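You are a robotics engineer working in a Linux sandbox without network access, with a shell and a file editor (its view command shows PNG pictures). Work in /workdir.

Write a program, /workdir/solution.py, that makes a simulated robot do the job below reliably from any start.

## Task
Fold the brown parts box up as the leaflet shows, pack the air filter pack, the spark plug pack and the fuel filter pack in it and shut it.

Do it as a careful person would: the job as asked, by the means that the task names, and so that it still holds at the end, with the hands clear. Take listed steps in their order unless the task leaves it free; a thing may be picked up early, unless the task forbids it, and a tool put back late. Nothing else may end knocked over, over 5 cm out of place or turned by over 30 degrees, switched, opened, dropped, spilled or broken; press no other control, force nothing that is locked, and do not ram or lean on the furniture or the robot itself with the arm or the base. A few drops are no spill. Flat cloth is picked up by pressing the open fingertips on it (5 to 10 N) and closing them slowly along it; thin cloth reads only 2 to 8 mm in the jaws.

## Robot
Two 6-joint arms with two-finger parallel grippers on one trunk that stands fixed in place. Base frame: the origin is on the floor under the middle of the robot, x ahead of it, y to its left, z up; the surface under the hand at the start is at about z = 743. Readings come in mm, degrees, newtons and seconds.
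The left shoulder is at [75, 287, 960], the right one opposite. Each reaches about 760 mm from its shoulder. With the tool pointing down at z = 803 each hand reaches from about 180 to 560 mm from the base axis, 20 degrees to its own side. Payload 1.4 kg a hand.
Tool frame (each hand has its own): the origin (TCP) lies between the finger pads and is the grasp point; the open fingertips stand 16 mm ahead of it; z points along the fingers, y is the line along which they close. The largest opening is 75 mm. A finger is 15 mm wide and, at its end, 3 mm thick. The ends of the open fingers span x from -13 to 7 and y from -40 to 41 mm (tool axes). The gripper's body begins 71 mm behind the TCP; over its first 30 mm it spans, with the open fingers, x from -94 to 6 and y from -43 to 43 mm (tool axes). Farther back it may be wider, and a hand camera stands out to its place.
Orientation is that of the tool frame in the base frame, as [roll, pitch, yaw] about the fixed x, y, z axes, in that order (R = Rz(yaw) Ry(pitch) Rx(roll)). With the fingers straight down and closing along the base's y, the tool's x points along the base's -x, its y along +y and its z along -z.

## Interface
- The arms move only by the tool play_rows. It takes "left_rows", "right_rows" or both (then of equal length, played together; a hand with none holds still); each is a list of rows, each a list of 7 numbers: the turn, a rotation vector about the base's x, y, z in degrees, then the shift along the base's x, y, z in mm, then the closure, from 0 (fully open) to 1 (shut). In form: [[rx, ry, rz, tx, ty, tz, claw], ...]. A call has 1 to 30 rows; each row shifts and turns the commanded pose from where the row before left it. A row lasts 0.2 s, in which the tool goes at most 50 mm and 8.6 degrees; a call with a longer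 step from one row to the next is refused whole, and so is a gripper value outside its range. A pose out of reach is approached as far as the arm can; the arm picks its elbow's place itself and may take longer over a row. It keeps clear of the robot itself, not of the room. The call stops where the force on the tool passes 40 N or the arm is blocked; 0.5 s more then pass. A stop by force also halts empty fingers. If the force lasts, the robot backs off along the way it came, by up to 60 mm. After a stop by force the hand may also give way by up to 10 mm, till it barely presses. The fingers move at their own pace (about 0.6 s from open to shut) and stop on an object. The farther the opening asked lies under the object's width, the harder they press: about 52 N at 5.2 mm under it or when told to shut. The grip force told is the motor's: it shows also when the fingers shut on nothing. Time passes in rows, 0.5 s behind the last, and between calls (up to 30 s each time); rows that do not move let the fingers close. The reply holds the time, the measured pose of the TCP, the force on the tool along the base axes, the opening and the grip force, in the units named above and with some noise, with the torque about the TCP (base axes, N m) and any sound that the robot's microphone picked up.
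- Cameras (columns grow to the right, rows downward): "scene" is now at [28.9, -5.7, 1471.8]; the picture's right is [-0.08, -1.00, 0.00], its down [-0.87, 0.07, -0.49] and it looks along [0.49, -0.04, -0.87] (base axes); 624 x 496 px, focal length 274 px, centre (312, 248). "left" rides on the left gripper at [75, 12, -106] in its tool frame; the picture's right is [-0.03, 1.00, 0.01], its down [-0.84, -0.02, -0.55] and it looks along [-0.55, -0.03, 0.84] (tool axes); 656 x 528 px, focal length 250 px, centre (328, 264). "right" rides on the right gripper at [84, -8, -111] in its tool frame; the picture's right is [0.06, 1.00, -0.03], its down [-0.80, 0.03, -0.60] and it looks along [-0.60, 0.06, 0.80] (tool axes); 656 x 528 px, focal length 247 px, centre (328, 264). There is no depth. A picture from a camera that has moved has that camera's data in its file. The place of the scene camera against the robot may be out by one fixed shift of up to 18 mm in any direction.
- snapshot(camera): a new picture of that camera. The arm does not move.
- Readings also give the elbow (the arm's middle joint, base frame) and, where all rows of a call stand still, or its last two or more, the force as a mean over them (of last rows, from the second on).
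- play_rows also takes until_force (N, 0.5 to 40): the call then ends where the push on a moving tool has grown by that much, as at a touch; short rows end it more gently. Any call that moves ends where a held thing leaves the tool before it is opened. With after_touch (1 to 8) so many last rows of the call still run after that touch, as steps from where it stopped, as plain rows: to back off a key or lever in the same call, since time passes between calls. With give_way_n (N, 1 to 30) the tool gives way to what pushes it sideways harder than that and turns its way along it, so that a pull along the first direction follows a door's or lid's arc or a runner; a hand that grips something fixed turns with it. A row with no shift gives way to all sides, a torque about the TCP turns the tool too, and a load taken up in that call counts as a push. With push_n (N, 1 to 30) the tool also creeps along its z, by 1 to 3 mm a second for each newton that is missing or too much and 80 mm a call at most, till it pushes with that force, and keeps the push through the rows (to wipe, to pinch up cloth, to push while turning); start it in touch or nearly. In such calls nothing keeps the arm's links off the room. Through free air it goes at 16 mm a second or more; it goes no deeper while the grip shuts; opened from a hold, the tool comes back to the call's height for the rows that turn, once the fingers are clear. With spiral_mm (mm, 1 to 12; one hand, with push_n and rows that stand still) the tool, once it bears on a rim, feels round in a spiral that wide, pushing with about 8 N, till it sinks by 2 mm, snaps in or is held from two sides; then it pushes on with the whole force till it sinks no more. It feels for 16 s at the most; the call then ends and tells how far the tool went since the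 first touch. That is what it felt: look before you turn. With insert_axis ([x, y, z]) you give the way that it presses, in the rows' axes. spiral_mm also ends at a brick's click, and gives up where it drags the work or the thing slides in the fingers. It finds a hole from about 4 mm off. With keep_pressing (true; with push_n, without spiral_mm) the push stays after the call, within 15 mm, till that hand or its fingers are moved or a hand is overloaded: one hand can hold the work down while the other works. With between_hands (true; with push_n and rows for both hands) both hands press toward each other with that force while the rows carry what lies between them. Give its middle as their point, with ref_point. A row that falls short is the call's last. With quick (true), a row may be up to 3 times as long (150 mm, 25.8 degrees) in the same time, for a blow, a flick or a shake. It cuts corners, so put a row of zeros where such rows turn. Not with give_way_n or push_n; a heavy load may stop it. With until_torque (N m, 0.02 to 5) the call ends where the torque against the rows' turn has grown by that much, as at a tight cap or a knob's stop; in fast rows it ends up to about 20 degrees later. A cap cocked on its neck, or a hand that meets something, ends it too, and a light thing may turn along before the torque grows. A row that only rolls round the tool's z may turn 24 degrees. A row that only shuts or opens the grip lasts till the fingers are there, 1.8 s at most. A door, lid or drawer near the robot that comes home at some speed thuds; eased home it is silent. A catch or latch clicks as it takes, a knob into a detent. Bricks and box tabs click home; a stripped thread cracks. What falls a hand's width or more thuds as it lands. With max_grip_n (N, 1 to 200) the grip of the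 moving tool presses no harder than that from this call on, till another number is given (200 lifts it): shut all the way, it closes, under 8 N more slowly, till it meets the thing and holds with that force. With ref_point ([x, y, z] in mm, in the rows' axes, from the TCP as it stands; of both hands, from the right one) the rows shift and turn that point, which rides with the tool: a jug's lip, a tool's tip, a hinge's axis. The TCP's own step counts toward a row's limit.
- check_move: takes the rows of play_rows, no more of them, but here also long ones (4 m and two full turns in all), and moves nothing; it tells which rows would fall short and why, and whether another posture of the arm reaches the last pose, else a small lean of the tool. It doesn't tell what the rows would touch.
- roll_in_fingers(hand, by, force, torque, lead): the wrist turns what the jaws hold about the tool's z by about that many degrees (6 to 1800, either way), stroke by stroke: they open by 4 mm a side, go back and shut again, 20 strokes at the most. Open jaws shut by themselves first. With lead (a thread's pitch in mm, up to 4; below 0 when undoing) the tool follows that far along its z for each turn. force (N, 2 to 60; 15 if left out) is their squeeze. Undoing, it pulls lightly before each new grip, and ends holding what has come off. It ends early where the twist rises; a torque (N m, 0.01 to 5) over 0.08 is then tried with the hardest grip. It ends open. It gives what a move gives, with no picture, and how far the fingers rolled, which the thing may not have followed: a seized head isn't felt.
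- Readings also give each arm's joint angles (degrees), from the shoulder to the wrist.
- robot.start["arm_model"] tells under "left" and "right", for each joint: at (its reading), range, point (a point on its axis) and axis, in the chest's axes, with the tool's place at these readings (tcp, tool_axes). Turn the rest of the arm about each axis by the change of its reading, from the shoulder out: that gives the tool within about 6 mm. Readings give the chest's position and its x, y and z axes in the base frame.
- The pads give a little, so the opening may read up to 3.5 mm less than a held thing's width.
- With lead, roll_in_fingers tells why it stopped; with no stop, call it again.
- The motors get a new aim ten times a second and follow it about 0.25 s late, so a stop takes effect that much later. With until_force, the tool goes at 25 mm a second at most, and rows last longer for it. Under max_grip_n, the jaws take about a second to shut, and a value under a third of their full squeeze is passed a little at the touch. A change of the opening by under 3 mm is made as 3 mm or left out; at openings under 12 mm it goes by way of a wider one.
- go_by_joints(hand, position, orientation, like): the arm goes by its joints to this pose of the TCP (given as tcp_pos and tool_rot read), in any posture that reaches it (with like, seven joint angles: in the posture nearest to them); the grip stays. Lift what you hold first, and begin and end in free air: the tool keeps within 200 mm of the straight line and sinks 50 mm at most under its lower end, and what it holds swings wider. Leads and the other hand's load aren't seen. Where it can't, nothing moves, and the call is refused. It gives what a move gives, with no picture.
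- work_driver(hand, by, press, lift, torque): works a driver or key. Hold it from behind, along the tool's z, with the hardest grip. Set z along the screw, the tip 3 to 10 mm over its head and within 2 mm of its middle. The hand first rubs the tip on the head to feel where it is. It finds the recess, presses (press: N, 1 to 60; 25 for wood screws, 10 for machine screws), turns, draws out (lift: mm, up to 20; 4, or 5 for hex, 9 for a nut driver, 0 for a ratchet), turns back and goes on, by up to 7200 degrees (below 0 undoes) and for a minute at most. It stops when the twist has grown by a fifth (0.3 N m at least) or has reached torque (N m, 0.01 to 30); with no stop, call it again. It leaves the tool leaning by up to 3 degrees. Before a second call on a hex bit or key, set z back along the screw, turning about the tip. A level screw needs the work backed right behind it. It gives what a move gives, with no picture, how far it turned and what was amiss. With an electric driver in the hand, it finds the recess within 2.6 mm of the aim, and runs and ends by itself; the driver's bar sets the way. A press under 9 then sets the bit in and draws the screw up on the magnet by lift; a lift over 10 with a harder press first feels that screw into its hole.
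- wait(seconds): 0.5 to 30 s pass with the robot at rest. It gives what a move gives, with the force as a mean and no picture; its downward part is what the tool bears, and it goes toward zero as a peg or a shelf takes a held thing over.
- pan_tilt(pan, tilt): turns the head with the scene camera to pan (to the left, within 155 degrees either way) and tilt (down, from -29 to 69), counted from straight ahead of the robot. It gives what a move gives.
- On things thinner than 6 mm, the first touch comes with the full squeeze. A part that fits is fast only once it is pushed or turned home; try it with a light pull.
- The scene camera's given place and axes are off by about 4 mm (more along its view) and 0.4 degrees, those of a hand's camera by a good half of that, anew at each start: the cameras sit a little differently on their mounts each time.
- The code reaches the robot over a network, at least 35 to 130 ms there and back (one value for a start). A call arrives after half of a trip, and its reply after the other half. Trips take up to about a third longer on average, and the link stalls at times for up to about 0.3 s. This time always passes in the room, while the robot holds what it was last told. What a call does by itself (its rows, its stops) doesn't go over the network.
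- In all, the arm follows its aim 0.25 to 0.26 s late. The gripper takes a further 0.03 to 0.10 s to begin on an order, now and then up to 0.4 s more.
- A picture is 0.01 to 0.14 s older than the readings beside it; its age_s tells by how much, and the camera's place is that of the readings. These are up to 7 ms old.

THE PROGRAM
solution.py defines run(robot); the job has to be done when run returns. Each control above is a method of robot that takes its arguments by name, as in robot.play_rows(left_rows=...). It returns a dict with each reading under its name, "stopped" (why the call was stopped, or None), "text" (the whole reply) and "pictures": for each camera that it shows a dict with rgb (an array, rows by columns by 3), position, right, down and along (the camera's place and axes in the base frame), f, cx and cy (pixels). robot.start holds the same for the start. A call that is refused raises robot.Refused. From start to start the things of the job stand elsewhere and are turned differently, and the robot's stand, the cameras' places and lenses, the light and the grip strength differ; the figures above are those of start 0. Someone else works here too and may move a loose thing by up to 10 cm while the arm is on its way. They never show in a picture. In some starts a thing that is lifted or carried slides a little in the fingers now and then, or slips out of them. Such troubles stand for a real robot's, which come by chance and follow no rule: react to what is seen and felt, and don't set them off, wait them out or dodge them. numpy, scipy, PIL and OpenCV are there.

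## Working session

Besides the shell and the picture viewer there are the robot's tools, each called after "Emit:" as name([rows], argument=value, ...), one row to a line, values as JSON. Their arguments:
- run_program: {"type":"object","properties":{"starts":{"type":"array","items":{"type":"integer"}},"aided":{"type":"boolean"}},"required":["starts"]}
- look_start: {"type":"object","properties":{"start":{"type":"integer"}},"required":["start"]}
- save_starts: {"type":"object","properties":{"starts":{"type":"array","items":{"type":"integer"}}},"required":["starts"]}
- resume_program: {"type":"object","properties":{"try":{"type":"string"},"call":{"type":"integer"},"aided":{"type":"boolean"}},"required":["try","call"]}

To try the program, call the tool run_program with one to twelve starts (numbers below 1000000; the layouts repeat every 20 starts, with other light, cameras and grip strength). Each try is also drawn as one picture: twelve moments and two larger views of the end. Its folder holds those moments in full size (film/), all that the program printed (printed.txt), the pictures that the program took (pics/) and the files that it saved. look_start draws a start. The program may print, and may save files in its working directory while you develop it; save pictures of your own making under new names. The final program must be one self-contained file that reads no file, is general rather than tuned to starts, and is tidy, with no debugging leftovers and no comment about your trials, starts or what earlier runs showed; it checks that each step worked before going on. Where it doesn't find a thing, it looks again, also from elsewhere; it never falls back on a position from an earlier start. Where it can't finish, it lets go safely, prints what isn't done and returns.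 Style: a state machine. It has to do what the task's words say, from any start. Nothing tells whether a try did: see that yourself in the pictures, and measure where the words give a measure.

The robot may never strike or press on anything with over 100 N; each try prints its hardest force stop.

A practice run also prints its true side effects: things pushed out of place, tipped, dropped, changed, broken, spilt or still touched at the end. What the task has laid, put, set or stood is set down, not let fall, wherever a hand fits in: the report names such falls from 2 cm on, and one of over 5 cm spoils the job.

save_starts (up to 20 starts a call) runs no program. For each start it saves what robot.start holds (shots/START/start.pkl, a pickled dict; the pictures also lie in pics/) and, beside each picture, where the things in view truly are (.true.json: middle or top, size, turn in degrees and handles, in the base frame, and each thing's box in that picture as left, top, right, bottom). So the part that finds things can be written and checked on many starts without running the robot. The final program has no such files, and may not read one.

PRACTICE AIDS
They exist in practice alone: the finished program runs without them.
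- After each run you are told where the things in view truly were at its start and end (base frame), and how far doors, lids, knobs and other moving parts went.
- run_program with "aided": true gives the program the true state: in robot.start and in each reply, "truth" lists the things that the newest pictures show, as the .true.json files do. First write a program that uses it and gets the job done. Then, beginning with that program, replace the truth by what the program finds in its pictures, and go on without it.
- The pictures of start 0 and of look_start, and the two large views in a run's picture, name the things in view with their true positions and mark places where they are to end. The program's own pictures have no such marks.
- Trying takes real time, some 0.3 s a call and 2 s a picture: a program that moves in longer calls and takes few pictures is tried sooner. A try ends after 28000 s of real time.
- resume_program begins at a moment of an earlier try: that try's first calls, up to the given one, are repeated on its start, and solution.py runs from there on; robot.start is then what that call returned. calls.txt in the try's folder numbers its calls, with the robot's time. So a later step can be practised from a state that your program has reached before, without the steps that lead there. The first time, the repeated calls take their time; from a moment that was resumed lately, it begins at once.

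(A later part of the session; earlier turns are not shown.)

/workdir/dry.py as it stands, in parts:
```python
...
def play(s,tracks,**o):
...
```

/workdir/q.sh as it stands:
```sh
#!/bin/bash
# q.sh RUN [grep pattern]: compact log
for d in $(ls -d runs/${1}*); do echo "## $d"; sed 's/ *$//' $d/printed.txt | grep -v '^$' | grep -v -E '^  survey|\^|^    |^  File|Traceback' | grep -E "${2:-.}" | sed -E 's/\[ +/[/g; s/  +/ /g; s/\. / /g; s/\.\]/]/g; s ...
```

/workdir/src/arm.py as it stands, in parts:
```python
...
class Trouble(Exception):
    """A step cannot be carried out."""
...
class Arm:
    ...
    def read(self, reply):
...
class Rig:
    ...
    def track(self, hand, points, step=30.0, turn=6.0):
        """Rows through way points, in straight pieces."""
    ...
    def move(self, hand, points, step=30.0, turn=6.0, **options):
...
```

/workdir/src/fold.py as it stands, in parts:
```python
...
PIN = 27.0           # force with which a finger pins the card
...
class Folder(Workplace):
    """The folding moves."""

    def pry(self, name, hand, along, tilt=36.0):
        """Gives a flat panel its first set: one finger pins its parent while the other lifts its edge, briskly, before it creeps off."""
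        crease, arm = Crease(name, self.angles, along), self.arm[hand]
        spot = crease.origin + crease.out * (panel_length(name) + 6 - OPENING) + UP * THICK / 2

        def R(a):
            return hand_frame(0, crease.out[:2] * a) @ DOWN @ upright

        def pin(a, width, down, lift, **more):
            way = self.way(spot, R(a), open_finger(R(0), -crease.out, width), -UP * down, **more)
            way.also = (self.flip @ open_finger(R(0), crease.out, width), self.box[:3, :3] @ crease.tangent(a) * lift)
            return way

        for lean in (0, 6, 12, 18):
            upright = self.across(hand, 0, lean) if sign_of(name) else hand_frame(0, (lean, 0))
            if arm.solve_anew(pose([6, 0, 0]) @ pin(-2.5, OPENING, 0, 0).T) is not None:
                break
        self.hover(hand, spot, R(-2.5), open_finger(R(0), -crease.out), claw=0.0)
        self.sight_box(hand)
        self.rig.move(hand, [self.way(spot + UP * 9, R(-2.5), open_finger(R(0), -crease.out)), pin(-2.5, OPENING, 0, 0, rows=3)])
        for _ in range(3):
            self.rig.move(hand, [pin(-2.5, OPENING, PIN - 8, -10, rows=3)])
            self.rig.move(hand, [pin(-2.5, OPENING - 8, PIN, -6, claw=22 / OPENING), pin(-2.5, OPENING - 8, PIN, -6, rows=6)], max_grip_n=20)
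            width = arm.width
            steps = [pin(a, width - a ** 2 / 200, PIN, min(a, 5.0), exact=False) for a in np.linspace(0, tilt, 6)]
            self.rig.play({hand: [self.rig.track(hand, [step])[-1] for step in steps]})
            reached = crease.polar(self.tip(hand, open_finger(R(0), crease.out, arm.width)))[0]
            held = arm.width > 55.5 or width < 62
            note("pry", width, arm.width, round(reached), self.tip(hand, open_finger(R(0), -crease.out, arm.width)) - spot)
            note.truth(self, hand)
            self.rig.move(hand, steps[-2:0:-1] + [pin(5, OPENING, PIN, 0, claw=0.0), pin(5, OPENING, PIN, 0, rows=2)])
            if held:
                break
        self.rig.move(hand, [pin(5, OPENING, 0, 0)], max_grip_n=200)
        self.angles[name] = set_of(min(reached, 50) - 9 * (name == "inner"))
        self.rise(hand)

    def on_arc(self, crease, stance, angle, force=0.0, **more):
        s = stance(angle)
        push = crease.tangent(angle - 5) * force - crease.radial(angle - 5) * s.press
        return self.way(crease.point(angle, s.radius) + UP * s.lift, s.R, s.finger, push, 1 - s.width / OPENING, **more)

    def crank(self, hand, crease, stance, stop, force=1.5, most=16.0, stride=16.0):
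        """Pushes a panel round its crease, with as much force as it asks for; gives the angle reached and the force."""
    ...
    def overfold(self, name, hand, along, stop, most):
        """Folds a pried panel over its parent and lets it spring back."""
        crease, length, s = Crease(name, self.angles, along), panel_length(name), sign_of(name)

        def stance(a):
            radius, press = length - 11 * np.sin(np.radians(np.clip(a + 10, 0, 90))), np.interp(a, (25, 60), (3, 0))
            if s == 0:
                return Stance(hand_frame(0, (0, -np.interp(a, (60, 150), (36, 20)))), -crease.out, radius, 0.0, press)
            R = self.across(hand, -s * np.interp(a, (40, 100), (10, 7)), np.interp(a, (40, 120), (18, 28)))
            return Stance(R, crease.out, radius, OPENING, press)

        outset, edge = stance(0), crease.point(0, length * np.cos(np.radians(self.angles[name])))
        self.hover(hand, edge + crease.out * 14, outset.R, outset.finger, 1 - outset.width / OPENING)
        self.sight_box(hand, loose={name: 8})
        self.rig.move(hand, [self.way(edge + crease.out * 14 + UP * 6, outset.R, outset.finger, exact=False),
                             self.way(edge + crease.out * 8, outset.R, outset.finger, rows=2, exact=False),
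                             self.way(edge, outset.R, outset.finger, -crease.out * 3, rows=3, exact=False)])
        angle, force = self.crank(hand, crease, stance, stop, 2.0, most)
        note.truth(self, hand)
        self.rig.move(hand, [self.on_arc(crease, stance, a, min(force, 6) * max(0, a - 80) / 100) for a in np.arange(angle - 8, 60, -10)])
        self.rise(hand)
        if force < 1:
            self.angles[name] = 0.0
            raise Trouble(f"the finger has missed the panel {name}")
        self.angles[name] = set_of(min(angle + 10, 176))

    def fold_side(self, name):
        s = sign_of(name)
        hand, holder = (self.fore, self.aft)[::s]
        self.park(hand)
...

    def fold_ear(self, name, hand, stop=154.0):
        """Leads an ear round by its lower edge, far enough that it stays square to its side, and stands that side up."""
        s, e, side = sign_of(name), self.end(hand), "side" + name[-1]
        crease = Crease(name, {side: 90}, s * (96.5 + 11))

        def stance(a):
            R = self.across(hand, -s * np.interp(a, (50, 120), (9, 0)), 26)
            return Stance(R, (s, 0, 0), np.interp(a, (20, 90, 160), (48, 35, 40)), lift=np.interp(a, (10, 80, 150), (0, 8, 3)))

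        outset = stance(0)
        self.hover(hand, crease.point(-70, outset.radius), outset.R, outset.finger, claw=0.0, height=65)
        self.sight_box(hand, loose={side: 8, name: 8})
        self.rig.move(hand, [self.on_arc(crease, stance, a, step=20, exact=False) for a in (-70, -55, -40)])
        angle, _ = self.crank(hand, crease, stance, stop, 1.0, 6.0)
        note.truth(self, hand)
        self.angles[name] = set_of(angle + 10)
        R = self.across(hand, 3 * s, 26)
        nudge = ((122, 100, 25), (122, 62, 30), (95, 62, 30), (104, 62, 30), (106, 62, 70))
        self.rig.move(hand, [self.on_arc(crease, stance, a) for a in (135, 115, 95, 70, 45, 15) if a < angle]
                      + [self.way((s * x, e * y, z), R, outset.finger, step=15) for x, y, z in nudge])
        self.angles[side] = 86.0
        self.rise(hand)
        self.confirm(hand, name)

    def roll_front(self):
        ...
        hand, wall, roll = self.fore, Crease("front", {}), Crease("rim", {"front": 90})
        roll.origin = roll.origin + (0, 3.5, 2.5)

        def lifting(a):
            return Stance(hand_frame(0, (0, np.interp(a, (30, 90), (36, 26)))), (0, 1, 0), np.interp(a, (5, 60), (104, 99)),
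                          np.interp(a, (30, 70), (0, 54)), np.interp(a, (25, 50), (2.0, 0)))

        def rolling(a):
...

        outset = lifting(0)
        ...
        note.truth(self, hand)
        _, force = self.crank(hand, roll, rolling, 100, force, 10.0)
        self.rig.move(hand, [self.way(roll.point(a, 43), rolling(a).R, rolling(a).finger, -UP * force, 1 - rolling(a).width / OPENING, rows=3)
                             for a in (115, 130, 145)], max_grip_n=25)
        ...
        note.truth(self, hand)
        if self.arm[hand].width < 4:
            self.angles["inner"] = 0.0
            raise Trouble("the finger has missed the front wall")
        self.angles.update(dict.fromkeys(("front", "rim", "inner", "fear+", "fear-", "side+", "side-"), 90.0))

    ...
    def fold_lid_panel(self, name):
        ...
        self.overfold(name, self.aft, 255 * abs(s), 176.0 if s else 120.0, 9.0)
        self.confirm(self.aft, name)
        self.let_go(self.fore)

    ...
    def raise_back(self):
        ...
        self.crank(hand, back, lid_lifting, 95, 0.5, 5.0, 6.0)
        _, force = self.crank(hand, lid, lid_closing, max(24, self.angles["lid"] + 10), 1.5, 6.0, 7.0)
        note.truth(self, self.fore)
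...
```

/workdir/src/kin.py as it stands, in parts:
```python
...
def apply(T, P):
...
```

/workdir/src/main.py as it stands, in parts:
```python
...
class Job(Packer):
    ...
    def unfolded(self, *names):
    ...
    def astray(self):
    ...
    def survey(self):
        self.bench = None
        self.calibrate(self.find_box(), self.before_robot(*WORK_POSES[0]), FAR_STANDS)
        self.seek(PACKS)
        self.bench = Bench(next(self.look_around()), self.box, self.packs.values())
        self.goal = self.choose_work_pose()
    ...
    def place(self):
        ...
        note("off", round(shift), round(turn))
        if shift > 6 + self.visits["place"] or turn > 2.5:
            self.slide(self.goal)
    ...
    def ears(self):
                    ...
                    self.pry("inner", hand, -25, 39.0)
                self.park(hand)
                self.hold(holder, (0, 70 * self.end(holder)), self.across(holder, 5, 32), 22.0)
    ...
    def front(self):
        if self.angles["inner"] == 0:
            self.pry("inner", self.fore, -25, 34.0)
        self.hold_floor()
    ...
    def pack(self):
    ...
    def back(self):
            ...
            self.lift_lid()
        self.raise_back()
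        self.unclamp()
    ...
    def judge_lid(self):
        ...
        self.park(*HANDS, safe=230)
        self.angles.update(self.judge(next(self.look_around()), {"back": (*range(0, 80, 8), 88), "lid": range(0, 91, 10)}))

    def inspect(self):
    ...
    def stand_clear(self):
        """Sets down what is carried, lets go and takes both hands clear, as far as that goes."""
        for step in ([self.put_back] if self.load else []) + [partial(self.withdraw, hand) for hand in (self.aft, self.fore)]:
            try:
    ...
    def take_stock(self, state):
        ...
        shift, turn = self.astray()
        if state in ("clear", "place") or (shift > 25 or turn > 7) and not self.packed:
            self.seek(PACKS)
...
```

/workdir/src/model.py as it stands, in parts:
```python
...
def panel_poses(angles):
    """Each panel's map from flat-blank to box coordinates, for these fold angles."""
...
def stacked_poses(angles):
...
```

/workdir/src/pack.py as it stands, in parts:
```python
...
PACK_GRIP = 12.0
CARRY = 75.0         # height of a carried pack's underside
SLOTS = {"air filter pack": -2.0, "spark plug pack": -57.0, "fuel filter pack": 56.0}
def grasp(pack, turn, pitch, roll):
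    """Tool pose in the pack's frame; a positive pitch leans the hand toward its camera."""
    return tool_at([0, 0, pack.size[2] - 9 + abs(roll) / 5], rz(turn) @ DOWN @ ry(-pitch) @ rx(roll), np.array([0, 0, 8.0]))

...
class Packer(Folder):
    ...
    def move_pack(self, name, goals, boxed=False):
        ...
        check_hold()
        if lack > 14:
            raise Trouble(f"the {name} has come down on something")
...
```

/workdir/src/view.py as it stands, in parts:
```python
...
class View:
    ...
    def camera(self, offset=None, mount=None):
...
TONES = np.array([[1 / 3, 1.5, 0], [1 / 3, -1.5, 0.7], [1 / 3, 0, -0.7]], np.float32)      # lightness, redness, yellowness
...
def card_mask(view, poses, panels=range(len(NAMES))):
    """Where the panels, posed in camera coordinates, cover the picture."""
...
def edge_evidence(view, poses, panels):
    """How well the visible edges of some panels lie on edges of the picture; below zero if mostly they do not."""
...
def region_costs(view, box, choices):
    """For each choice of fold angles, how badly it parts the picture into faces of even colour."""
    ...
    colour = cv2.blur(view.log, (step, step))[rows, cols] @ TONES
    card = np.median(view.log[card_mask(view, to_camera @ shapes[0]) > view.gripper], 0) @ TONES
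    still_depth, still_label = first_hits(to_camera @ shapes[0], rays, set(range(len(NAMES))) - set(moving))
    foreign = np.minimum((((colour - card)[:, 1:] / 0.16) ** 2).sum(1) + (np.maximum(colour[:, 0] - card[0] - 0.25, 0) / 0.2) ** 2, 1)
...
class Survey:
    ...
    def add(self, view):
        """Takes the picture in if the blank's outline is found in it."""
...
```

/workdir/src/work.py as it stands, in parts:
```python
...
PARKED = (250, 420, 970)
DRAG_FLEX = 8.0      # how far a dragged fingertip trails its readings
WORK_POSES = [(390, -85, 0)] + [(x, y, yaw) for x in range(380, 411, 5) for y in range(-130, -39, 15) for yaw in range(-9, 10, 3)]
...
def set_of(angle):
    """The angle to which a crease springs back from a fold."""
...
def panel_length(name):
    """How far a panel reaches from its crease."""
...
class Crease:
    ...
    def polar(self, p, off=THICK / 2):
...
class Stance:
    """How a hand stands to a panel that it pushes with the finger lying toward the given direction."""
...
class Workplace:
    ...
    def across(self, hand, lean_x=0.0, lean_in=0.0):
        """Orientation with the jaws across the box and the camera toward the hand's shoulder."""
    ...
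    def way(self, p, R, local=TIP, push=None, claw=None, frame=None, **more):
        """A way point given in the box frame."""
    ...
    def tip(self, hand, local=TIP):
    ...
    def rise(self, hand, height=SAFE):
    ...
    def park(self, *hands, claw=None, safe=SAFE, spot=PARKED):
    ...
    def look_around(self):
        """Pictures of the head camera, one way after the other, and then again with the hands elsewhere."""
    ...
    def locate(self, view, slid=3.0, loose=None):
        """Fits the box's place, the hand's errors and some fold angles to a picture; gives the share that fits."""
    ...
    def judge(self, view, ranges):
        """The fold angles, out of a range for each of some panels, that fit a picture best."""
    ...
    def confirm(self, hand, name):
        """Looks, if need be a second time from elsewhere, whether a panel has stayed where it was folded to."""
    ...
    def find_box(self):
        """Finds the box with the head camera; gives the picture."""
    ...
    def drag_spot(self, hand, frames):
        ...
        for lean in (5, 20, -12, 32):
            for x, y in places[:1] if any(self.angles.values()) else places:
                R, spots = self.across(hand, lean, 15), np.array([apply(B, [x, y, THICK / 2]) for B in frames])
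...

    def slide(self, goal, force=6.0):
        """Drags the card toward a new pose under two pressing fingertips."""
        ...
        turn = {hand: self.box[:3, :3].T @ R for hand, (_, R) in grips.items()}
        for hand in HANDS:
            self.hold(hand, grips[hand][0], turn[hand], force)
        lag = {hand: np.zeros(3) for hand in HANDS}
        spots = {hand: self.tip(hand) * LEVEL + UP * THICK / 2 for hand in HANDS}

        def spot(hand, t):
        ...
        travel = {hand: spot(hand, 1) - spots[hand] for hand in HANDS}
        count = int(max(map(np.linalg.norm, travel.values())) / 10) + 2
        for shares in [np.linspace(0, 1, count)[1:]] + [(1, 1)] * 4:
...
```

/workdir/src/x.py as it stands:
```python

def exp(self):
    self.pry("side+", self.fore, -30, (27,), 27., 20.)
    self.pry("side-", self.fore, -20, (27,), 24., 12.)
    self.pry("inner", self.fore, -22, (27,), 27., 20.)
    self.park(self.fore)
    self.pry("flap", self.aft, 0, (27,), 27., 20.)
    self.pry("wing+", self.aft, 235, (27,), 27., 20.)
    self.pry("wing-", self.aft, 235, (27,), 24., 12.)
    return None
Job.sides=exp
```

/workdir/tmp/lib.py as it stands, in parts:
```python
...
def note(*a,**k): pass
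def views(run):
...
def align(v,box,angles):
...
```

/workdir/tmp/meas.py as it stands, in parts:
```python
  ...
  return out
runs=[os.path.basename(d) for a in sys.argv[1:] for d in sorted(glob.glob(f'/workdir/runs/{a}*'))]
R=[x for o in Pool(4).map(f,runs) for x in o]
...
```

```bash
cd /workdir
cat > ed.py <<'E'
class F:
    def __init__(s,p): s.p='/workdir/'+p; s.s=open(s.p).read()
    def sub(s,a,b):
        assert a in s.s,a
        s.s=s.s.replace(a,b); open(s.p,'w').write(s.s); return s
    def cut(s,a,b,new):
        i=s.s.index(a); j=s.s.index(b,i) if b else len(s.s); s.s=s.s[:i]+new+s.s[j:]; open(s.p,'w').write(s.s); return s
E
python3 - <<'E'
from ed import F
w=F('src/work.py')
w.sub('DRAG_FLEX = 8.0 ','DRAG_FLEX = 3.0 ').sub('def slide(self, goal, force=6.0)','def slide(self, goal, force=10.0)')
w.sub('        lag = {hand: np.zeros(3) for hand in HANDS}\n','')
w.cut('        count = int(max(map(np.linalg.norm, travel','        for hand in HANDS:\n            p, R = self.tip','''        heading = {hand: travel[hand] / max(np.linalg.norm(travel[hand]), 12.0) for hand in HANDS}
        drag = {hand: 0.4 * force * heading[hand] for hand in HANDS}
        legs = int(max(map(np.linalg.norm, travel.values())) / 40) + 1
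        for shares in np.split(np.linspace(0, 1, 4 * legs + 1)[1:], legs) + [(1, 1)] * 3:
            self.rig.play({hand: self.rig.track(hand, [self.way(spot(hand, t), turn[hand], push=drag[hand] - UP * force, exact=False)
                                                       for t in shares]) for hand in HANDS})
            for hand in HANDS:
                drag[hand] += 0.12 * (spot(hand, shares[-1]) + DRAG_FLEX * heading[hand] - self.tip(hand)) * LEVEL
                drag[hand] /= max(1.0, np.linalg.norm(drag[hand]) / (0.9 * force))
        note("slid", *travel.values(), *drag.values(), *[spot(h, 1) - self.tip(h) for h in HANDS], *[self.arm[h].force for h in HANDS])
''')
w.sub('''            for x, y in places[:1] if any(self.angles.values()) else places:''','''            for x, y in [(0, max(rows[0], -10))] if any(self.angles.values()) else places:''')

f=F('src/fold.py')
f.sub('(panel_length(name) + 6 - OPENING)','(panel_length(name) / 2 + 34.5 - OPENING)')
f.sub('        for _ in range(3):\n            self.rig.move(hand, [pin(-2.5, OPENING, PIN - 8','        for attempt in range(3):\n            self.rig.move(hand, [pin(-2.5, OPENING, PIN - 8')
f.sub('''[pin(-2.5, OPENING - 8, PIN, -6, claw=22 / OPENING), pin(-2.5, OPENING - 8, PIN, -6, rows=6)]''','''[pin(-2.5, OPENING - 10, PIN, -6, claw=0.4), pin(-2.5, OPENING - 10, PIN, -6, rows=6)]''')
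f.sub('held = arm.width > 55.5 or width < 62','held = arm.width > max(width - 12, 48) or attempt > 0 and width < 54')
f.sub('''steps[-2:0:-1] + [pin(5, OPENING, PIN, 0, claw=0.0), pin(5, OPENING, PIN, 0, rows=2)])''','''[pin(tilt - 4, OPENING, PIN, 2, claw=0.0, exact=False), pin(5, OPENING, PIN, 0, exact=False)])''')
f.sub('''        self.rise(hand)
        self.confirm(hand, name)
        self.park(hand)''','''        self.park(hand)''').sub('        self.confirm(self.aft, name)\n','')
f.sub('''        self.angles[name] = set_of(min(angle + 10, 176))
''','''        self.angles[name] = set_of(min(angle + 10, 176))
        if angle < stop - 18:
            self.angles[name] = min(self.angles[name], 45.0)
            raise Trouble(f"the panel {name} has stuck at {angle:.0f} degrees")
''')
f.sub('def fold_ear(self, name, hand, stop=154.0):','def fold_ear(self, name, hand, stop):')
f.sub('''            R = self.across(hand, -s * np.interp(a, (50, 120), (9, 0)), 26)
            return Stance(R, (s, 0, 0), np.interp(a, (20, 90, 160), (48, 35, 40)), lift=np.interp(a, (10, 80, 150), (0, 8, 3)))
''','''            flatten = np.interp(a, (-25, -10, 20, 40), (0, 1, 1, 0)) * (name in self.jammed)      # the other finger holds the wall down
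            R = self.across(hand, -s * (np.interp(a, (50, 120), (9, 0)) - 18 * flatten), 26)
            return Stance(R, (s, 0, 0), np.interp(a, (20, 90, 160), (48, 35, 40)), lift=np.interp(a, (10, 80, 150), (0, 8, 3)) - 4 * flatten)
''')
f.sub('''        self.rise(hand)
        self.confirm(hand, name)
''','''        self.rise(hand)
        if angle < stop - 25:
            self.jammed.add(name)
            raise Trouble(f"the ear {name} has stuck at {angle:.0f} degrees")
        self.confirm(hand, name)
''')
f.sub('''    """The folding moves."""
''','''    """The folding moves."""

    def __init__(self, robot):
        super().__init__(robot)
        self.jammed = set()              # ears that have caught on the edge of a wall
''')
f.sub('''        roll.origin = roll.origin + (0, 3.5, 2.5)
''','''        roll.origin = roll.origin + (0, 3.5, 2.5)
        span = wall.polar(apply(panel_poses(self.angles)["inner"], [0, -193.5, 0]))[1]
''').sub('np.interp(a, (5, 60), (104, 99))','span - np.interp(a, (5, 60), (7, 12))')
f.sub('''        _, force = self.crank(hand, roll, rolling, 100, force, 10.0)
''','''        angle, force = self.crank(hand, roll, rolling, 100, force, 20.0)
        note("roll", np.array(roll.polar(self.tip(hand, rolling(angle).finger))))
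        if angle < 95:
            raise Trouble("the inner wall does not roll over")
''')
f.sub('''        if self.arm[hand].width < 4:
            self.angles["inner"] = 0.0
            raise Trouble("the finger has missed the front wall")''','''        if not 4 < self.arm[hand].width < 14 or self.tip(hand)[2] > 30:
            raise Trouble("the front wall is not rolled up between the fingers")''')
f.sub('        _, force = self.crank(hand, lid,','        self.crank(hand, lid,')

p=F('src/pack.py')
p.sub('CARRY = 75.0','CARRY = 85.0').sub('pack.size[2] - 9 +','pack.size[2] - 10 +').sub('lack > 14','lack > 19')

v=F('src/view.py')
v.sub('''    card = np.median(view.log[card_mask(view, to_camera @ shapes[0]) > view.gripper], 0) @ TONES
''','''    surely_card = np.min([card_mask(view, to_camera @ shape) for shape in shapes], 0) > view.gripper
    card = np.median(view.log[surely_card], 0) @ TONES
''')

m=F('src/main.py')
m.sub('''[partial(self.withdraw, hand) for hand in (self.aft, self.fore)]:''','''[partial(self.withdraw, hand) for hand in holder_last]:''')
m.sub('''        for step in ([self.put''','''        holder_last = sorted(HANDS, key=lambda hand: -self.arm[hand].push[2])
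        for step in ([self.put''')
m.sub('''        self.find_box()
        shift, turn = self.astray()
        if state in''','''        if state in ("front", "lock"):
            self.angles["front"] = 45.0
        view = self.find_box()
        if state in ("front", "lock"):
            self.angles.update(self.judge(view, {"front": range(0, 91, 15), "rim": (0, 50, 90), "inner": (0, 50, 90)}))
            state = "front" if self.unfolded("front") else "lock"
        shift, turn = self.astray()
        if state in''').sub('(shift > 25 or turn > 7)','(shift > 35 or turn > 7)')
m.sub('''        if self.angles["inner"] == 0:
            self.pry("inner", self.fore, -25, 34.0)''','''        if self.angles["front"] + self.angles["rim"] + self.angles["inner"] == 0:
            self.pry("inner", self.fore, -25, 34.0)''')
m.sub('turn > 2.5:','turn > 2.2 + self.visits["place"] / 4:')
E
cat > tmp/lid.py <<'E'
from lib import *
import sys,os,itertools
runs=[os.path.basename(d) for a in sys.argv[1:] for d in sorted(glob.glob(f'/workdir/runs/{a}*'))]
def share(v,box,A):
    return align(v,box,A)[2]
for run in runs:
  for v in views(run):
    r=v.r; A=r['true']
    if v.arm or A.get('back',0)+A.get('lid',0)<30 or A.get('front',90)<80: continue
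    far=min(np.linalg.norm(T[:2,3]-r['box'][:2,3]) for T,_,_ in r['hands'].values())
    if far<200 and r['tag']!='raise_back': continue
    ch=[{**r['angles'],'back':b,'lid':l} for b in (*range(0,80,8),88) for l in range(0,91,10)]
    T=inv(v.camera())@r['box']
    e=np.array([edge_evidence(v,T@stacked_poses(c),[4,5]) for c in ch]); sc=-100*region_costs(v,r['box'],ch)
    g=lambda k:(ch[k]['back'],ch[k]['lid'])
    print(run[:3],r['n'],r['tag'],round(far),(A['back'],A['lid']),g(sc.argmax()),g(e.argmax()),g((sc+.15*e).argmax()))
E
cd tmp; python3 lid.py 054 055_start9 058_start28 | head -20
```

```text
054 650 raise_back 76 (53.6, 9.2) (88, 80) (88, 90) (88, 90)
054 690 end 373 (87.8, 94.0) (88, 90) (88, 90) (88, 90)
055 774 raise_back 77 (52.9, 9.5) (72, 90) (88, 90) (88, 90)
055 814 end 372 (87.8, 94.6) (88, 90) (88, 90) (88, 90)
058 741 raise_back 77 (90.5, 9.9) (40, 30) (88, 90) (48, 20)
058 776  373 (86.7, 81.7) (88, 80) (88, 80) (88, 80)
058 777 end 373 (86.7, 81.7) (88, 80) (88, 80) (88, 80)
058 806 raise_back 79 (87.8, 94.7) (88, 90) (88, 90) (88, 90)
058 841  376 (87.5, 93.7) (24, 0) (72, 20) (0, 0)
058 842 end 376 (87.5, 93.7) (24, 0) (72, 20) (0, 0)
058 861 clear 385 (87.6, 94.4) (24, 0) (72, 20) (0, 0)
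058 863  385 (87.6, 94.4) (24, 0) (72, 20) (0, 0)
058 882 clear 392 (87.6, 94.5) (24, 0) (72, 20) (0, 0)
058 884  392 (87.6, 94.5) (24, 0) (72, 20) (0, 0)
058 903 clear 401 (87.6, 94.5) (16, 0) (72, 20) (0, 0)
```

```bash
cd /workdir && python3 - <<'E'
from ed import F
m=F('src/main.py')
m.sub('''        self.angles.update(self.judge(next(self.look_around()), {"back": (*range(0, 80, 8), 88), "lid": range(0, 91, 10)}))
''','''        view = next(self.look_around())
        self.angles.update(self.judge(view, {"back": (*range(0, 80, 8), 88), "lid": range(0, 91, 10)}))
        if self.locate(view, 10.0) < 0.35:
            raise Trouble("the box is not where it was")
''')
E
python3 build.py final && python3 dry.py 390 -85 0 && python3 build.py
```

```text
['press:1854']
latch_front:1438<front:1792 left body right body 4; right body left body 5;
latch_front:1439<front:1792 right body left body 6; left body right body 8;
fly:1039<hover:1045<overfold:1341<fold_lid_panel:1466 left joint margin 1;
```

Emit:
run_program(starts=[26,22,17,4], aided=true)

```text
start 26: the program ran to its end; ended at 710 s after 509 calls; force stops 1, the hardest at 50 N; side effects: none; picture: runs/060_start26/film.png
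truly, at the start (base frame, mm): brown parts box middle [304.0, 97.0, 742.0], turned 20.0 degrees; air filter pack middle [562.0, -67.0, 751.0], turned 31.0 degrees; brown parts box inside top [303.0, 99.0, 743.0], turned 20.0 degrees; spark plug pack middle [396.0, -152.0, 752.0], turned 156.0 degrees; fuel filter pack middle [63.0, 497.0, 753.0], turned -66.0 degrees; brown parts box left front ear middle [226.0, -47.0, 742.0], turned to -0.0 degrees (shut 90.0, open 0.0); brown parts box front wall middle [341.0, -5.0, 742.0], turned to -0.0 degrees (shut 90.0, open 0.0); brown parts box lid middle [230.0, 295.0, 742.0], turned to 0.0 degrees (shut 90.0, open 0.0); brown parts box back wall middle [266.0, 199.0, 742.0], turned to -0.0 degrees (shut 90.0, open 0.0); brown parts box wall top middle [352.0, -33.0, 742.0], turned to -0.0 degrees (shut 90.0, open 0.0); brown parts box right lid wing middle [335.0, 337.0, 742.0], turned to 0.0 degrees (shut 90.0, open 0.0); brown parts box right back ear middle [382.0, 241.0, 742.0], turned to 0.0 degrees (shut 90.0, open 0.0); brown parts box inner wall middle [362.0, -60.0, 742.0], turned to -0.0 degrees (shut 90.0, open 0.0); brown parts box left side middle [188.0, 54.0, 742.0], turned to 0.0 degrees (shut 90.0, open 0.0); brown parts box lid flap middle [196.0, 387.0, 742.0], turned to 0.0 degrees (shut 90.0, open 0.0); brown parts box left lid wing middle [124.0, 259.0, 742.0], turned to 0.0 degrees (shut 90.0, open 0.0)
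truly, at the end (base frame, mm): brown parts box middle [384.0, -86.0, 742.0], turned -2.0 degrees; air filter pack middle [503.0, -371.0, 751.0], turned 0.0 degrees; brown parts box inside top [384.0, -84.0, 743.0], turned -2.0 degrees; spark plug pack middle [534.0, -434.0, 752.0], turned 179.0 degrees; fuel filter pack middle [63.0, 497.0, 753.0], turned -66.0 degrees; brown parts box inner wall middle [377.0, -253.0, 747.0], turned to 10.8 degrees (shut 90.0, open 0.0); brown parts box wall top middle [378.0, -224.0, 742.0], turned to 0.3 degrees (shut 90.0, open 0.0); brown parts box left front ear middle [308.0, -162.0, 773.0], turned to 87.9 degrees (shut 90.0, open 0.0); leaflet middle [544.0, 424.0, 873.0], turned -45.0 degrees; brown parts box lid flap middle [396.0, 224.0, 742.0], turned to 0.0 degrees (shut 90.0, open 0.0); brown parts box front wall middle [379.0, -194.0, 742.0], turned to 0.5 degrees (shut 90.0, open 0.0); brown parts box left lid wing middle [280.0, 133.0, 742.0], turned to 0.1 degrees (shut 90.0, open 0.0); brown parts box right front ear middle [479.0, -197.0, 768.0], turned to 1.2 degrees (shut 90.0, open 0.0); brown parts box left side middle [283.0, -82.0, 768.0], turned to 80.1 degrees (shut 90.0, open 0.0); brown parts box lid middle [392.0, 125.0, 742.0], turned to -0.0 degrees (shut 90.0, open 0.0); brown parts box right side middle [484.0, -90.0, 768.0], turned to 81.7 degrees (shut 90.0, open 0.0)
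truly, parts that move: brown parts box left front ear turns from 90 (shut) to 0 (open) degrees: -0 at the start, -69.3 to 167 on the way, 87.9 at the end; brown parts box front wall turns from 90 (shut) to 0 (open) degrees: -0 at the start, -0.1 to 2.4 on the way, 0.5 at the end; brown parts box lid turns from 90 (shut) to 0 (open) degrees: 0 at the start, -0.1 to 0 on the way, -0 at the end; brown parts box back wall turns from 90 (shut) to 0 (open) degrees: -0 at the start, -0 to 0.7 on the way, -0 at the end; brown parts box wall top turns from 90 (shut) to 0 (open) degrees: -0 at the start, -0 to 13.4 on the way, 0.3 at the end; brown parts box right lid wing turns from 90 (shut) to 0 (open) degrees: 0 at the start, 0 to 0.1 on the way, 0.1 at the end; brown parts box right back ear turns from 90 (shut) to 0 (open) degrees: 0 at the start, -14.2 to 166.9 on the way, 88.6 at the end; brown parts box inner wall turns from 90 (shut) to 0 (open) degrees: -0 at the start, -0.1 to 33.7 on the way, 10.8 at the end

start 22: the program ran to its end; ended at 796 s after 583 calls; force stops 0; side effects: none; picture: runs/060_start22/film.png
truly, at the start (base frame, mm): brown parts box middle [278.0, 39.0, 735.0], turned 13.0 degrees; air filter pack middle [335.0, 443.0, 745.0], turned -150.0 degrees; brown parts box inside top [278.0, 41.0, 737.0], turned 13.0 degrees; spark plug pack middle [331.0, -286.0, 746.0], turned 20.0 degrees; fuel filter pack middle [225.0, -218.0, 746.0], turned 167.0 degrees; brown parts box inner wall middle [315.0, -124.0, 735.0], turned to -0.0 degrees (shut 90.0, open 0.0); brown parts box wall top middle [308.0, -96.0, 735.0], turned to -0.0 degrees (shut 90.0, open 0.0); brown parts box right back ear middle [375.0,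 171.0, 735.0], turned to 0.0 degrees (shut 90.0, open 0.0); brown parts box front wall middle [302.0, -66.0, 735.0], turned to -0.0 degrees (shut 90.0, open 0.0); brown parts box right lid wing middle [342.0, 273.0, 735.0], turned to 0.0 degrees (shut 90.0, open 0.0); brown parts box back wall middle [255.0, 145.0, 735.0], turned to -0.0 degrees (shut 90.0, open 0.0); brown parts box right side middle [399.0, 66.0, 735.0], turned to 0.0 degrees (shut 90.0, open 0.0); brown parts box left front ear middle [182.0, -92.0, 735.0], turned to -0.0 degrees (shut 90.0, open 0.0); brown parts box right front ear middle [422.0, -39.0, 735.0], turned to -0.0 degrees (shut 90.0, open 0.0); brown parts box lid middle [232.0, 245.0, 735.0], turned to 0.0 degrees (shut 90.0, open 0.0); brown parts box left side middle [158.0, 12.0, 735.0], turned to 0.0 degrees (shut 90.0, open 0.0)
truly, at the end (base frame, mm): brown parts box middle [374.0, -79.0, 735.0], turned 0.0 degrees; air filter pack middle [335.0, 443.0, 745.0], turned -150.0 degrees; brown parts box inside top [374.0, -77.0, 737.0], turned 0.0 degrees; spark plug pack middle [390.0, -373.0, 746.0], turned 0.0 degrees; fuel filter pack middle [379.0, -432.0, 746.0], turned 180.0 degrees; brown parts box inner wall middle [374.0, -209.0, 779.0], turned to 58.6 degrees (shut 90.0, open 0.0); brown parts box lid flap middle [375.0, 231.0, 735.0], turned to 0.0 degrees (shut 90.0, open 0.0); brown parts box wall top middle [374.0, -214.0, 751.0], turned to 33.0 degrees (shut 90.0, open 0.0); brown parts box left front ear middle [306.0, -159.0, 763.0], turned to 85.7 degrees (shut 90.0, open 0.0); brown parts box front wall middle [374.0, -186.0, 742.0], turned to 14.3 degrees (shut 90.0, open 0.0); brown parts box left lid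 wing middle [263.0, 136.0, 735.0], turned to 0.0 degrees (shut 90.0, open 0.0); brown parts box lid middle [375.0, 132.0, 735.0], turned to -0.0 degrees (shut 90.0, open 0.0); brown parts box right front ear middle [444.0, -162.0, 764.0], turned to 81.0 degrees (shut 90.0, open 0.0); brown parts box left side middle [277.0, -79.0, 762.0], turned to 87.9 degrees (shut 90.0, open 0.0); brown parts box right lid wing middle [487.0, 135.0, 735.0], turned to 0.0 degrees (shut 90.0, open 0.0); green shorts middle [359.0, -784.0, 761.0], its own corners (two of the hem, then the upper outer ends) [[402.0, -822.0, 735.0], [399.0, -696.0, 735.0], [401.0, -755.0, 746.0], [449.0, -786.0, 735.0]], the middle of its top edge [385.0, -644.0, 767.0], 24% lying open
truly, parts that move: brown parts box inner wall turns from 90 (shut) to 0 (open) degrees: -0 at the start, -0 to 126.7 on the way, 58.6 at the end; brown parts box wall top turns from 90 (shut) to 0 (open) degrees: -0 at the start, -0 to 82.3 on the way, 33 at the end; brown parts box right back ear turns from 90 (shut) to 0 (open) degrees: 0 at the start, -25 to 171.9 on the way, 90.2 at the end; brown parts box front wall turns from 90 (shut) to 0 (open) degrees: -0 at the start, -0.1 to 90.7 on the way, 14.3 at the end; brown parts box right lid wing turns from 90 (shut) to 0 (open) degrees: 0 at the start, 0 to 0 on the way, 0 at the end; brown parts box back wall turns from 90 (shut) to 0 (open) degrees: -0 at the start, -0.1 to 0.8 on the way, 0 at the end; brown parts box right side turns from 90 (shut) to 0 (open) degrees: 0 at the start, 0 to 145.5 on the way, 85.2 at the end; brown parts box left front ear turns from 90 (shut) to 0 (open) degrees: -0 at the start, -50.9 to 160.7 on the way, 85.7 at the end

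start 17: the program ran to its end; ended at 755 s after 541 calls; force stops 0; side effects: none; picture: runs/060_start17/film.png
truly, at the start (base frame, mm): brown parts box middle [505.0, 17.0, 745.0], turned 53.0 degrees; air filter pack middle [387.0, -386.0, 754.0], turned 50.0 degrees; brown parts box inside top [504.0, 18.0, 747.0], turned 53.0 degrees; spark plug pack middle [574.0, -274.0, 756.0], turned 158.0 degrees; fuel filter pack middle [582.0, 317.0, 755.0], turned 85.0 degrees; brown parts box left lid wing middle [266.0, 57.0, 745.0], turned to 0.0 degrees (shut 90.0, open 0.0); brown parts box lid middle [336.0, 144.0, 745.0], turned to -0.0 degrees (shut 90.0, open 0.0); brown parts box lid flap middle [258.0, 204.0, 745.0], turned to -0.0 degrees (shut 90.0, open 0.0); brown parts box left back ear middle [345.0, -16.0, 745.0], turned to 0.0 degrees (shut 90.0, open 0.0); brown parts box left side middle [431.0, -81.0, 745.0], turned to 0.0 degrees (shut 90.0, open 0.0); brown parts box back wall middle [418.0, 82.0, 745.0], turned to -0.0 degrees (shut 90.0, open 0.0); brown parts box right lid wing middle [401.0, 236.0, 745.0], turned to 0.0 degrees (shut 90.0, open 0.0); brown parts box left front ear middle [517.0, -146.0, 745.0], turned to -0.0 degrees (shut 90.0, open 0.0); brown parts box right back ear middle [493.0, 180.0, 745.0], turned to 0.0 degrees (shut 90.0, open 0.0); brown parts box front wall middle [591.0, -48.0, 745.0], turned to -0.0 degrees (shut 90.0, open 0.0); brown parts box right side middle [579.0, 116.0, 745.0], turned to -0.0 degrees (shut 90.0, open 0.0)
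truly, at the end (base frame, mm): brown parts box middle [389.0, 1.0, 745.0], turned -6.0 degrees; air filter pack middle [387.0, -386.0, 754.0], turned 50.0 degrees; brown parts box inside top [390.0, 3.0, 747.0], turned -6.0 degrees; spark plug pack middle [462.0, -411.0, 756.0], turned -135.0 degrees; fuel filter pack middle [382.0, 383.0, 755.0], turned 1.0 degrees; brown parts box left lid wing middle [301.0, 227.0, 745.0], turned to 0.0 degrees (shut 90.0, open 0.0); brown parts box lid flap middle [423.0, 309.0, 745.0], turned to 0.2 degrees (shut 90.0, open 0.0); brown parts box lid middle [412.0, 212.0, 745.0], turned to 0.1 degrees (shut 90.0, open 0.0); brown parts box wall top middle [376.0, -120.0, 783.0], turned to 34.8 degrees (shut 90.0, open 0.0); brown parts box inner wall middle [378.0, -100.0, 801.0], turned to 70.4 degrees (shut 90.0, open 0.0); brown parts box front wall middle [378.0, -100.0, 763.0], turned to 41.0 degrees (shut 90.0, open 0.0); brown parts box left front ear middle [313.0, -71.0, 773.0], turned to 85.3 degrees (shut 90.0, open 0.0); brown parts box left back ear middle [330.0, 88.0, 773.0], turned to 87.6 degrees (shut 90.0, open 0.0); brown parts box back wall middle [401.0, 109.0, 745.0], turned to -0.1 degrees (shut 90.0, open 0.0); brown parts box right front ear middle [451.0, -89.0, 775.0], turned to 80.7 degrees (shut 90.0, open 0.0); brown parts box right lid wing middle [524.0, 203.0, 745.0], turned to 0.0 degrees (shut 90.0, open 0.0)
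truly, parts that move: brown parts box left lid wing turns from 90 (shut) to 0 (open) degrees: 0 at the start, 0 to 0.1 on the way, 0 at the end; brown parts box lid turns from 90 (shut) to 0 (open) degrees: -0 at the start, -0.1 to 0.1 on the way, 0.1 at the end; brown parts box lid flap turns from 90 (shut) to 0 (open) degrees: -0 at the start, -0 to 0.2 on the way, 0.2 at the end; brown parts box left back ear turns from 90 (shut) to 0 (open) degrees: 0 at the start, -71.4 to 164.8 on the way, 87.6 at the end; brown parts box left side turns from 90 (shut) to 0 (open) degrees: 0 at the start, 0 to 159.1 on the way, 88 at the end; brown parts box back wall turns from 90 (shut) to 0 (open) degrees: -0 at the start, -0.1 to 0.1 on the way, -0.1 at the end; brown parts box right lid wing turns from 90 (shut) to 0 (open) degrees: 0 at the start, 0 to 0.1 on the way, 0 at the end; brown parts box left front ear turns from 90 (shut) to 0 (open) degrees: -0 at the start, -71.5 to 162.7 on the way, 85.3 at the end

start 4: the program ran to its end; ended at 265 s after 166 calls; force stops 0; side effects: none; picture: runs/060_start4/film.png
truly, at the start (base frame, mm): brown parts box middle [421.0, -79.0, 742.0], turned 13.0 degrees; air filter pack middle [380.0, -391.0, 752.0], turned -23.0 degrees; brown parts box inside top [420.0, -77.0, 743.0], turned 13.0 degrees; spark plug pack middle [639.0, -272.0, 753.0], turned -82.0 degrees; fuel filter pack middle [442.0, 336.0, 752.0], turned -56.0 degrees; brown parts box left front ear middle [324.0, -210.0, 742.0], turned to -0.0 degrees (shut 90.0, open 0.0); brown parts box left back ear middle [277.0, 0.0, 742.0], turned to 0.0 degrees (shut 90.0, open 0.0); brown parts box left lid wing middle [264.0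, 106.0, 742.0], turned to 0.0 degrees (shut 90.0, open 0.0); brown parts box left side middle [301.0, -105.0, 742.0], turned to 0.0 degrees (shut 90.0, open 0.0); brown parts box front wall middle [444.0, -184.0, 742.0], turned to -0.0 degrees (shut 90.0, open 0.0); brown parts box wall top middle [451.0, -213.0, 742.0], turned to -0.0 degrees (shut 90.0, open 0.0); brown parts box inner wall middle [457.0, -242.0, 742.0], turned to -0.0 degrees (shut 90.0, open 0.0); brown parts box back wall middle [397.0, 27.0, 742.0], turned to -0.0 degrees (shut 90.0, open 0.0); brown parts box lid middle [375.0, 128.0, 742.0], turned to 0.0 degrees (shut 90.0, open 0.0); brown parts box lid flap middle [353.0, 224.0, 742.0], turned to 0.0 degrees (shut 90.0, open 0.0); brown parts box right front ear middle [564.0, -157.0, 742.0], turned to -0.0 degrees (shut 90.0, open 0.0)
truly, at the end (base frame, mm): brown parts box middle [400.0, -84.0, 742.0], turned 7.0 degrees; air filter pack middle [380.0, -391.0, 752.0], turned -23.0 degrees; brown parts box inside top [400.0, -83.0, 744.0], turned 7.0 degrees; spark plug pack middle [639.0, -272.0, 753.0], turned -82.0 degrees; fuel filter pack middle [442.0, 336.0, 752.0], turned -56.0 degrees; brown parts box lid middle [375.0, 126.0, 742.0], turned to -0.0 degrees (shut 90.0, open 0.0); brown parts box front wall middle [413.0, -192.0, 742.0], turned to 0.0 degrees (shut 90.0, open 0.0); brown parts box lid flap middle [364.0, 223.0, 742.0], turned to 0.0 degrees (shut 90.0, open 0.0); brown parts box wall top middle [417.0, -221.0, 742.0], turned to -0.0 degrees (shut 90.0, open 0.0); brown parts box left side middle [278.0, -99.0, 742.0], turned to 0.0 degrees (shut 90.0, open 0.0); brown parts box right lid wing middle [487.0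, 142.0, 742.0], turned to 0.1 degrees (shut 90.0, open 0.0); brown parts box left lid wing middle [263.0, 116.0, 742.0], turned to 0.1 degrees (shut 90.0, open 0.0); brown parts box back wall middle [387.0, 23.0, 742.0], turned to 0.0 degrees (shut 90.0, open 0.0); brown parts box left front ear middle [291.0, -206.0, 742.0], turned to 0.0 degrees (shut 90.0, open 0.0); brown parts box inner wall middle [420.0, -251.0, 742.0], turned to -0.0 degrees (shut 90.0, open 0.0); brown parts box right side middle [523.0, -70.0, 742.0], turned to 0.0 degrees (shut 90.0, open 0.0)
truly, parts that move: brown parts box left front ear turns from 90 (shut) to 0 (open) degrees: -0 at the start, -0 to -0 on the way, 0 at the end; brown parts box left back ear turns from 90 (shut) to 0 (open) degrees: 0 at the start, 0 to 0 on the way, 0 at the end; brown parts box left lid wing turns from 90 (shut) to 0 (open) degrees: 0 at the start, 0 to 0.1 on the way, 0.1 at the end; brown parts box left side turns from 90 (shut) to 0 (open) degrees: 0 at the start, 0 to 0 on the way, 0 at the end; brown parts box front wall turns from 90 (shut) to 0 (open) degrees: -0 at the start, -0 to -0 on the way, 0 at the end; brown parts box wall top turns from 90 (shut) to 0 (open) degrees: -0 at the start, -0 to -0 on the way, -0 at the end; brown parts box inner wall turns from 90 (shut) to 0 (open) degrees: -0 at the start, -0 to -0 on the way, -0 at the end; brown parts box back wall turns from 90 (shut) to 0 (open) degrees: -0 at the start, -0 to -0 on the way, 0 at the end
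```

```bash
cd /workdir && W=200 ./q.sh 060 '!!|FINAL|Error|While'
```

```text
## runs/060_start17
!! Trouble lock 531 the finger has not met the top of the front wall
FINAL place wing-=0 lid=0 flap=0 bear-=88 side-=88 back=-0 wing+=0 fear-=85 bear+=83 front=41 side+=84 fear+=81 rim=35 inner=70
## runs/060_start22
!! Trouble front 490 the front wall is not rolled up between the fingers roll_front
!! Trouble front 529 the front wall is not rolled up between the fingers roll_front
!! Trouble front 574 the front wall is not rolled up between the fingers roll_front
FINAL front inner=59 rim=33 bear+=90 front=14 wing+=0 back=0 side+=85 fear-=86 fear+=81 lid=-0 side-=88 flap=0 wing-=0 bear-=88
## runs/060_start26
!! Trouble sides 302 the finger has missed the panel side- g fold_side overfold
!! Trouble ears 430 the box is not where it was g pry sight_box
!! Trouble ears 440 the box is not where it was g pry sight_box
!! Trouble ears 501 the ear fear+ has stuck at 16 degrees g fold_ear
FINAL ears fear-=88 front=0 lid=-0 back=-0 rim=0 wing+=0 bear+=89 inner=11 side-=80 flap=0 wing-=0 bear-=90 side+=82 fear+=1
## runs/060_start4
FINAL place fear-=0 bear-=0 wing-=0 side-=0 front=0 rim=-0 inner=-0 back=0 lid=-0 flap=0 fear+=0 wing+=0 bear+=0 side+=0
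```

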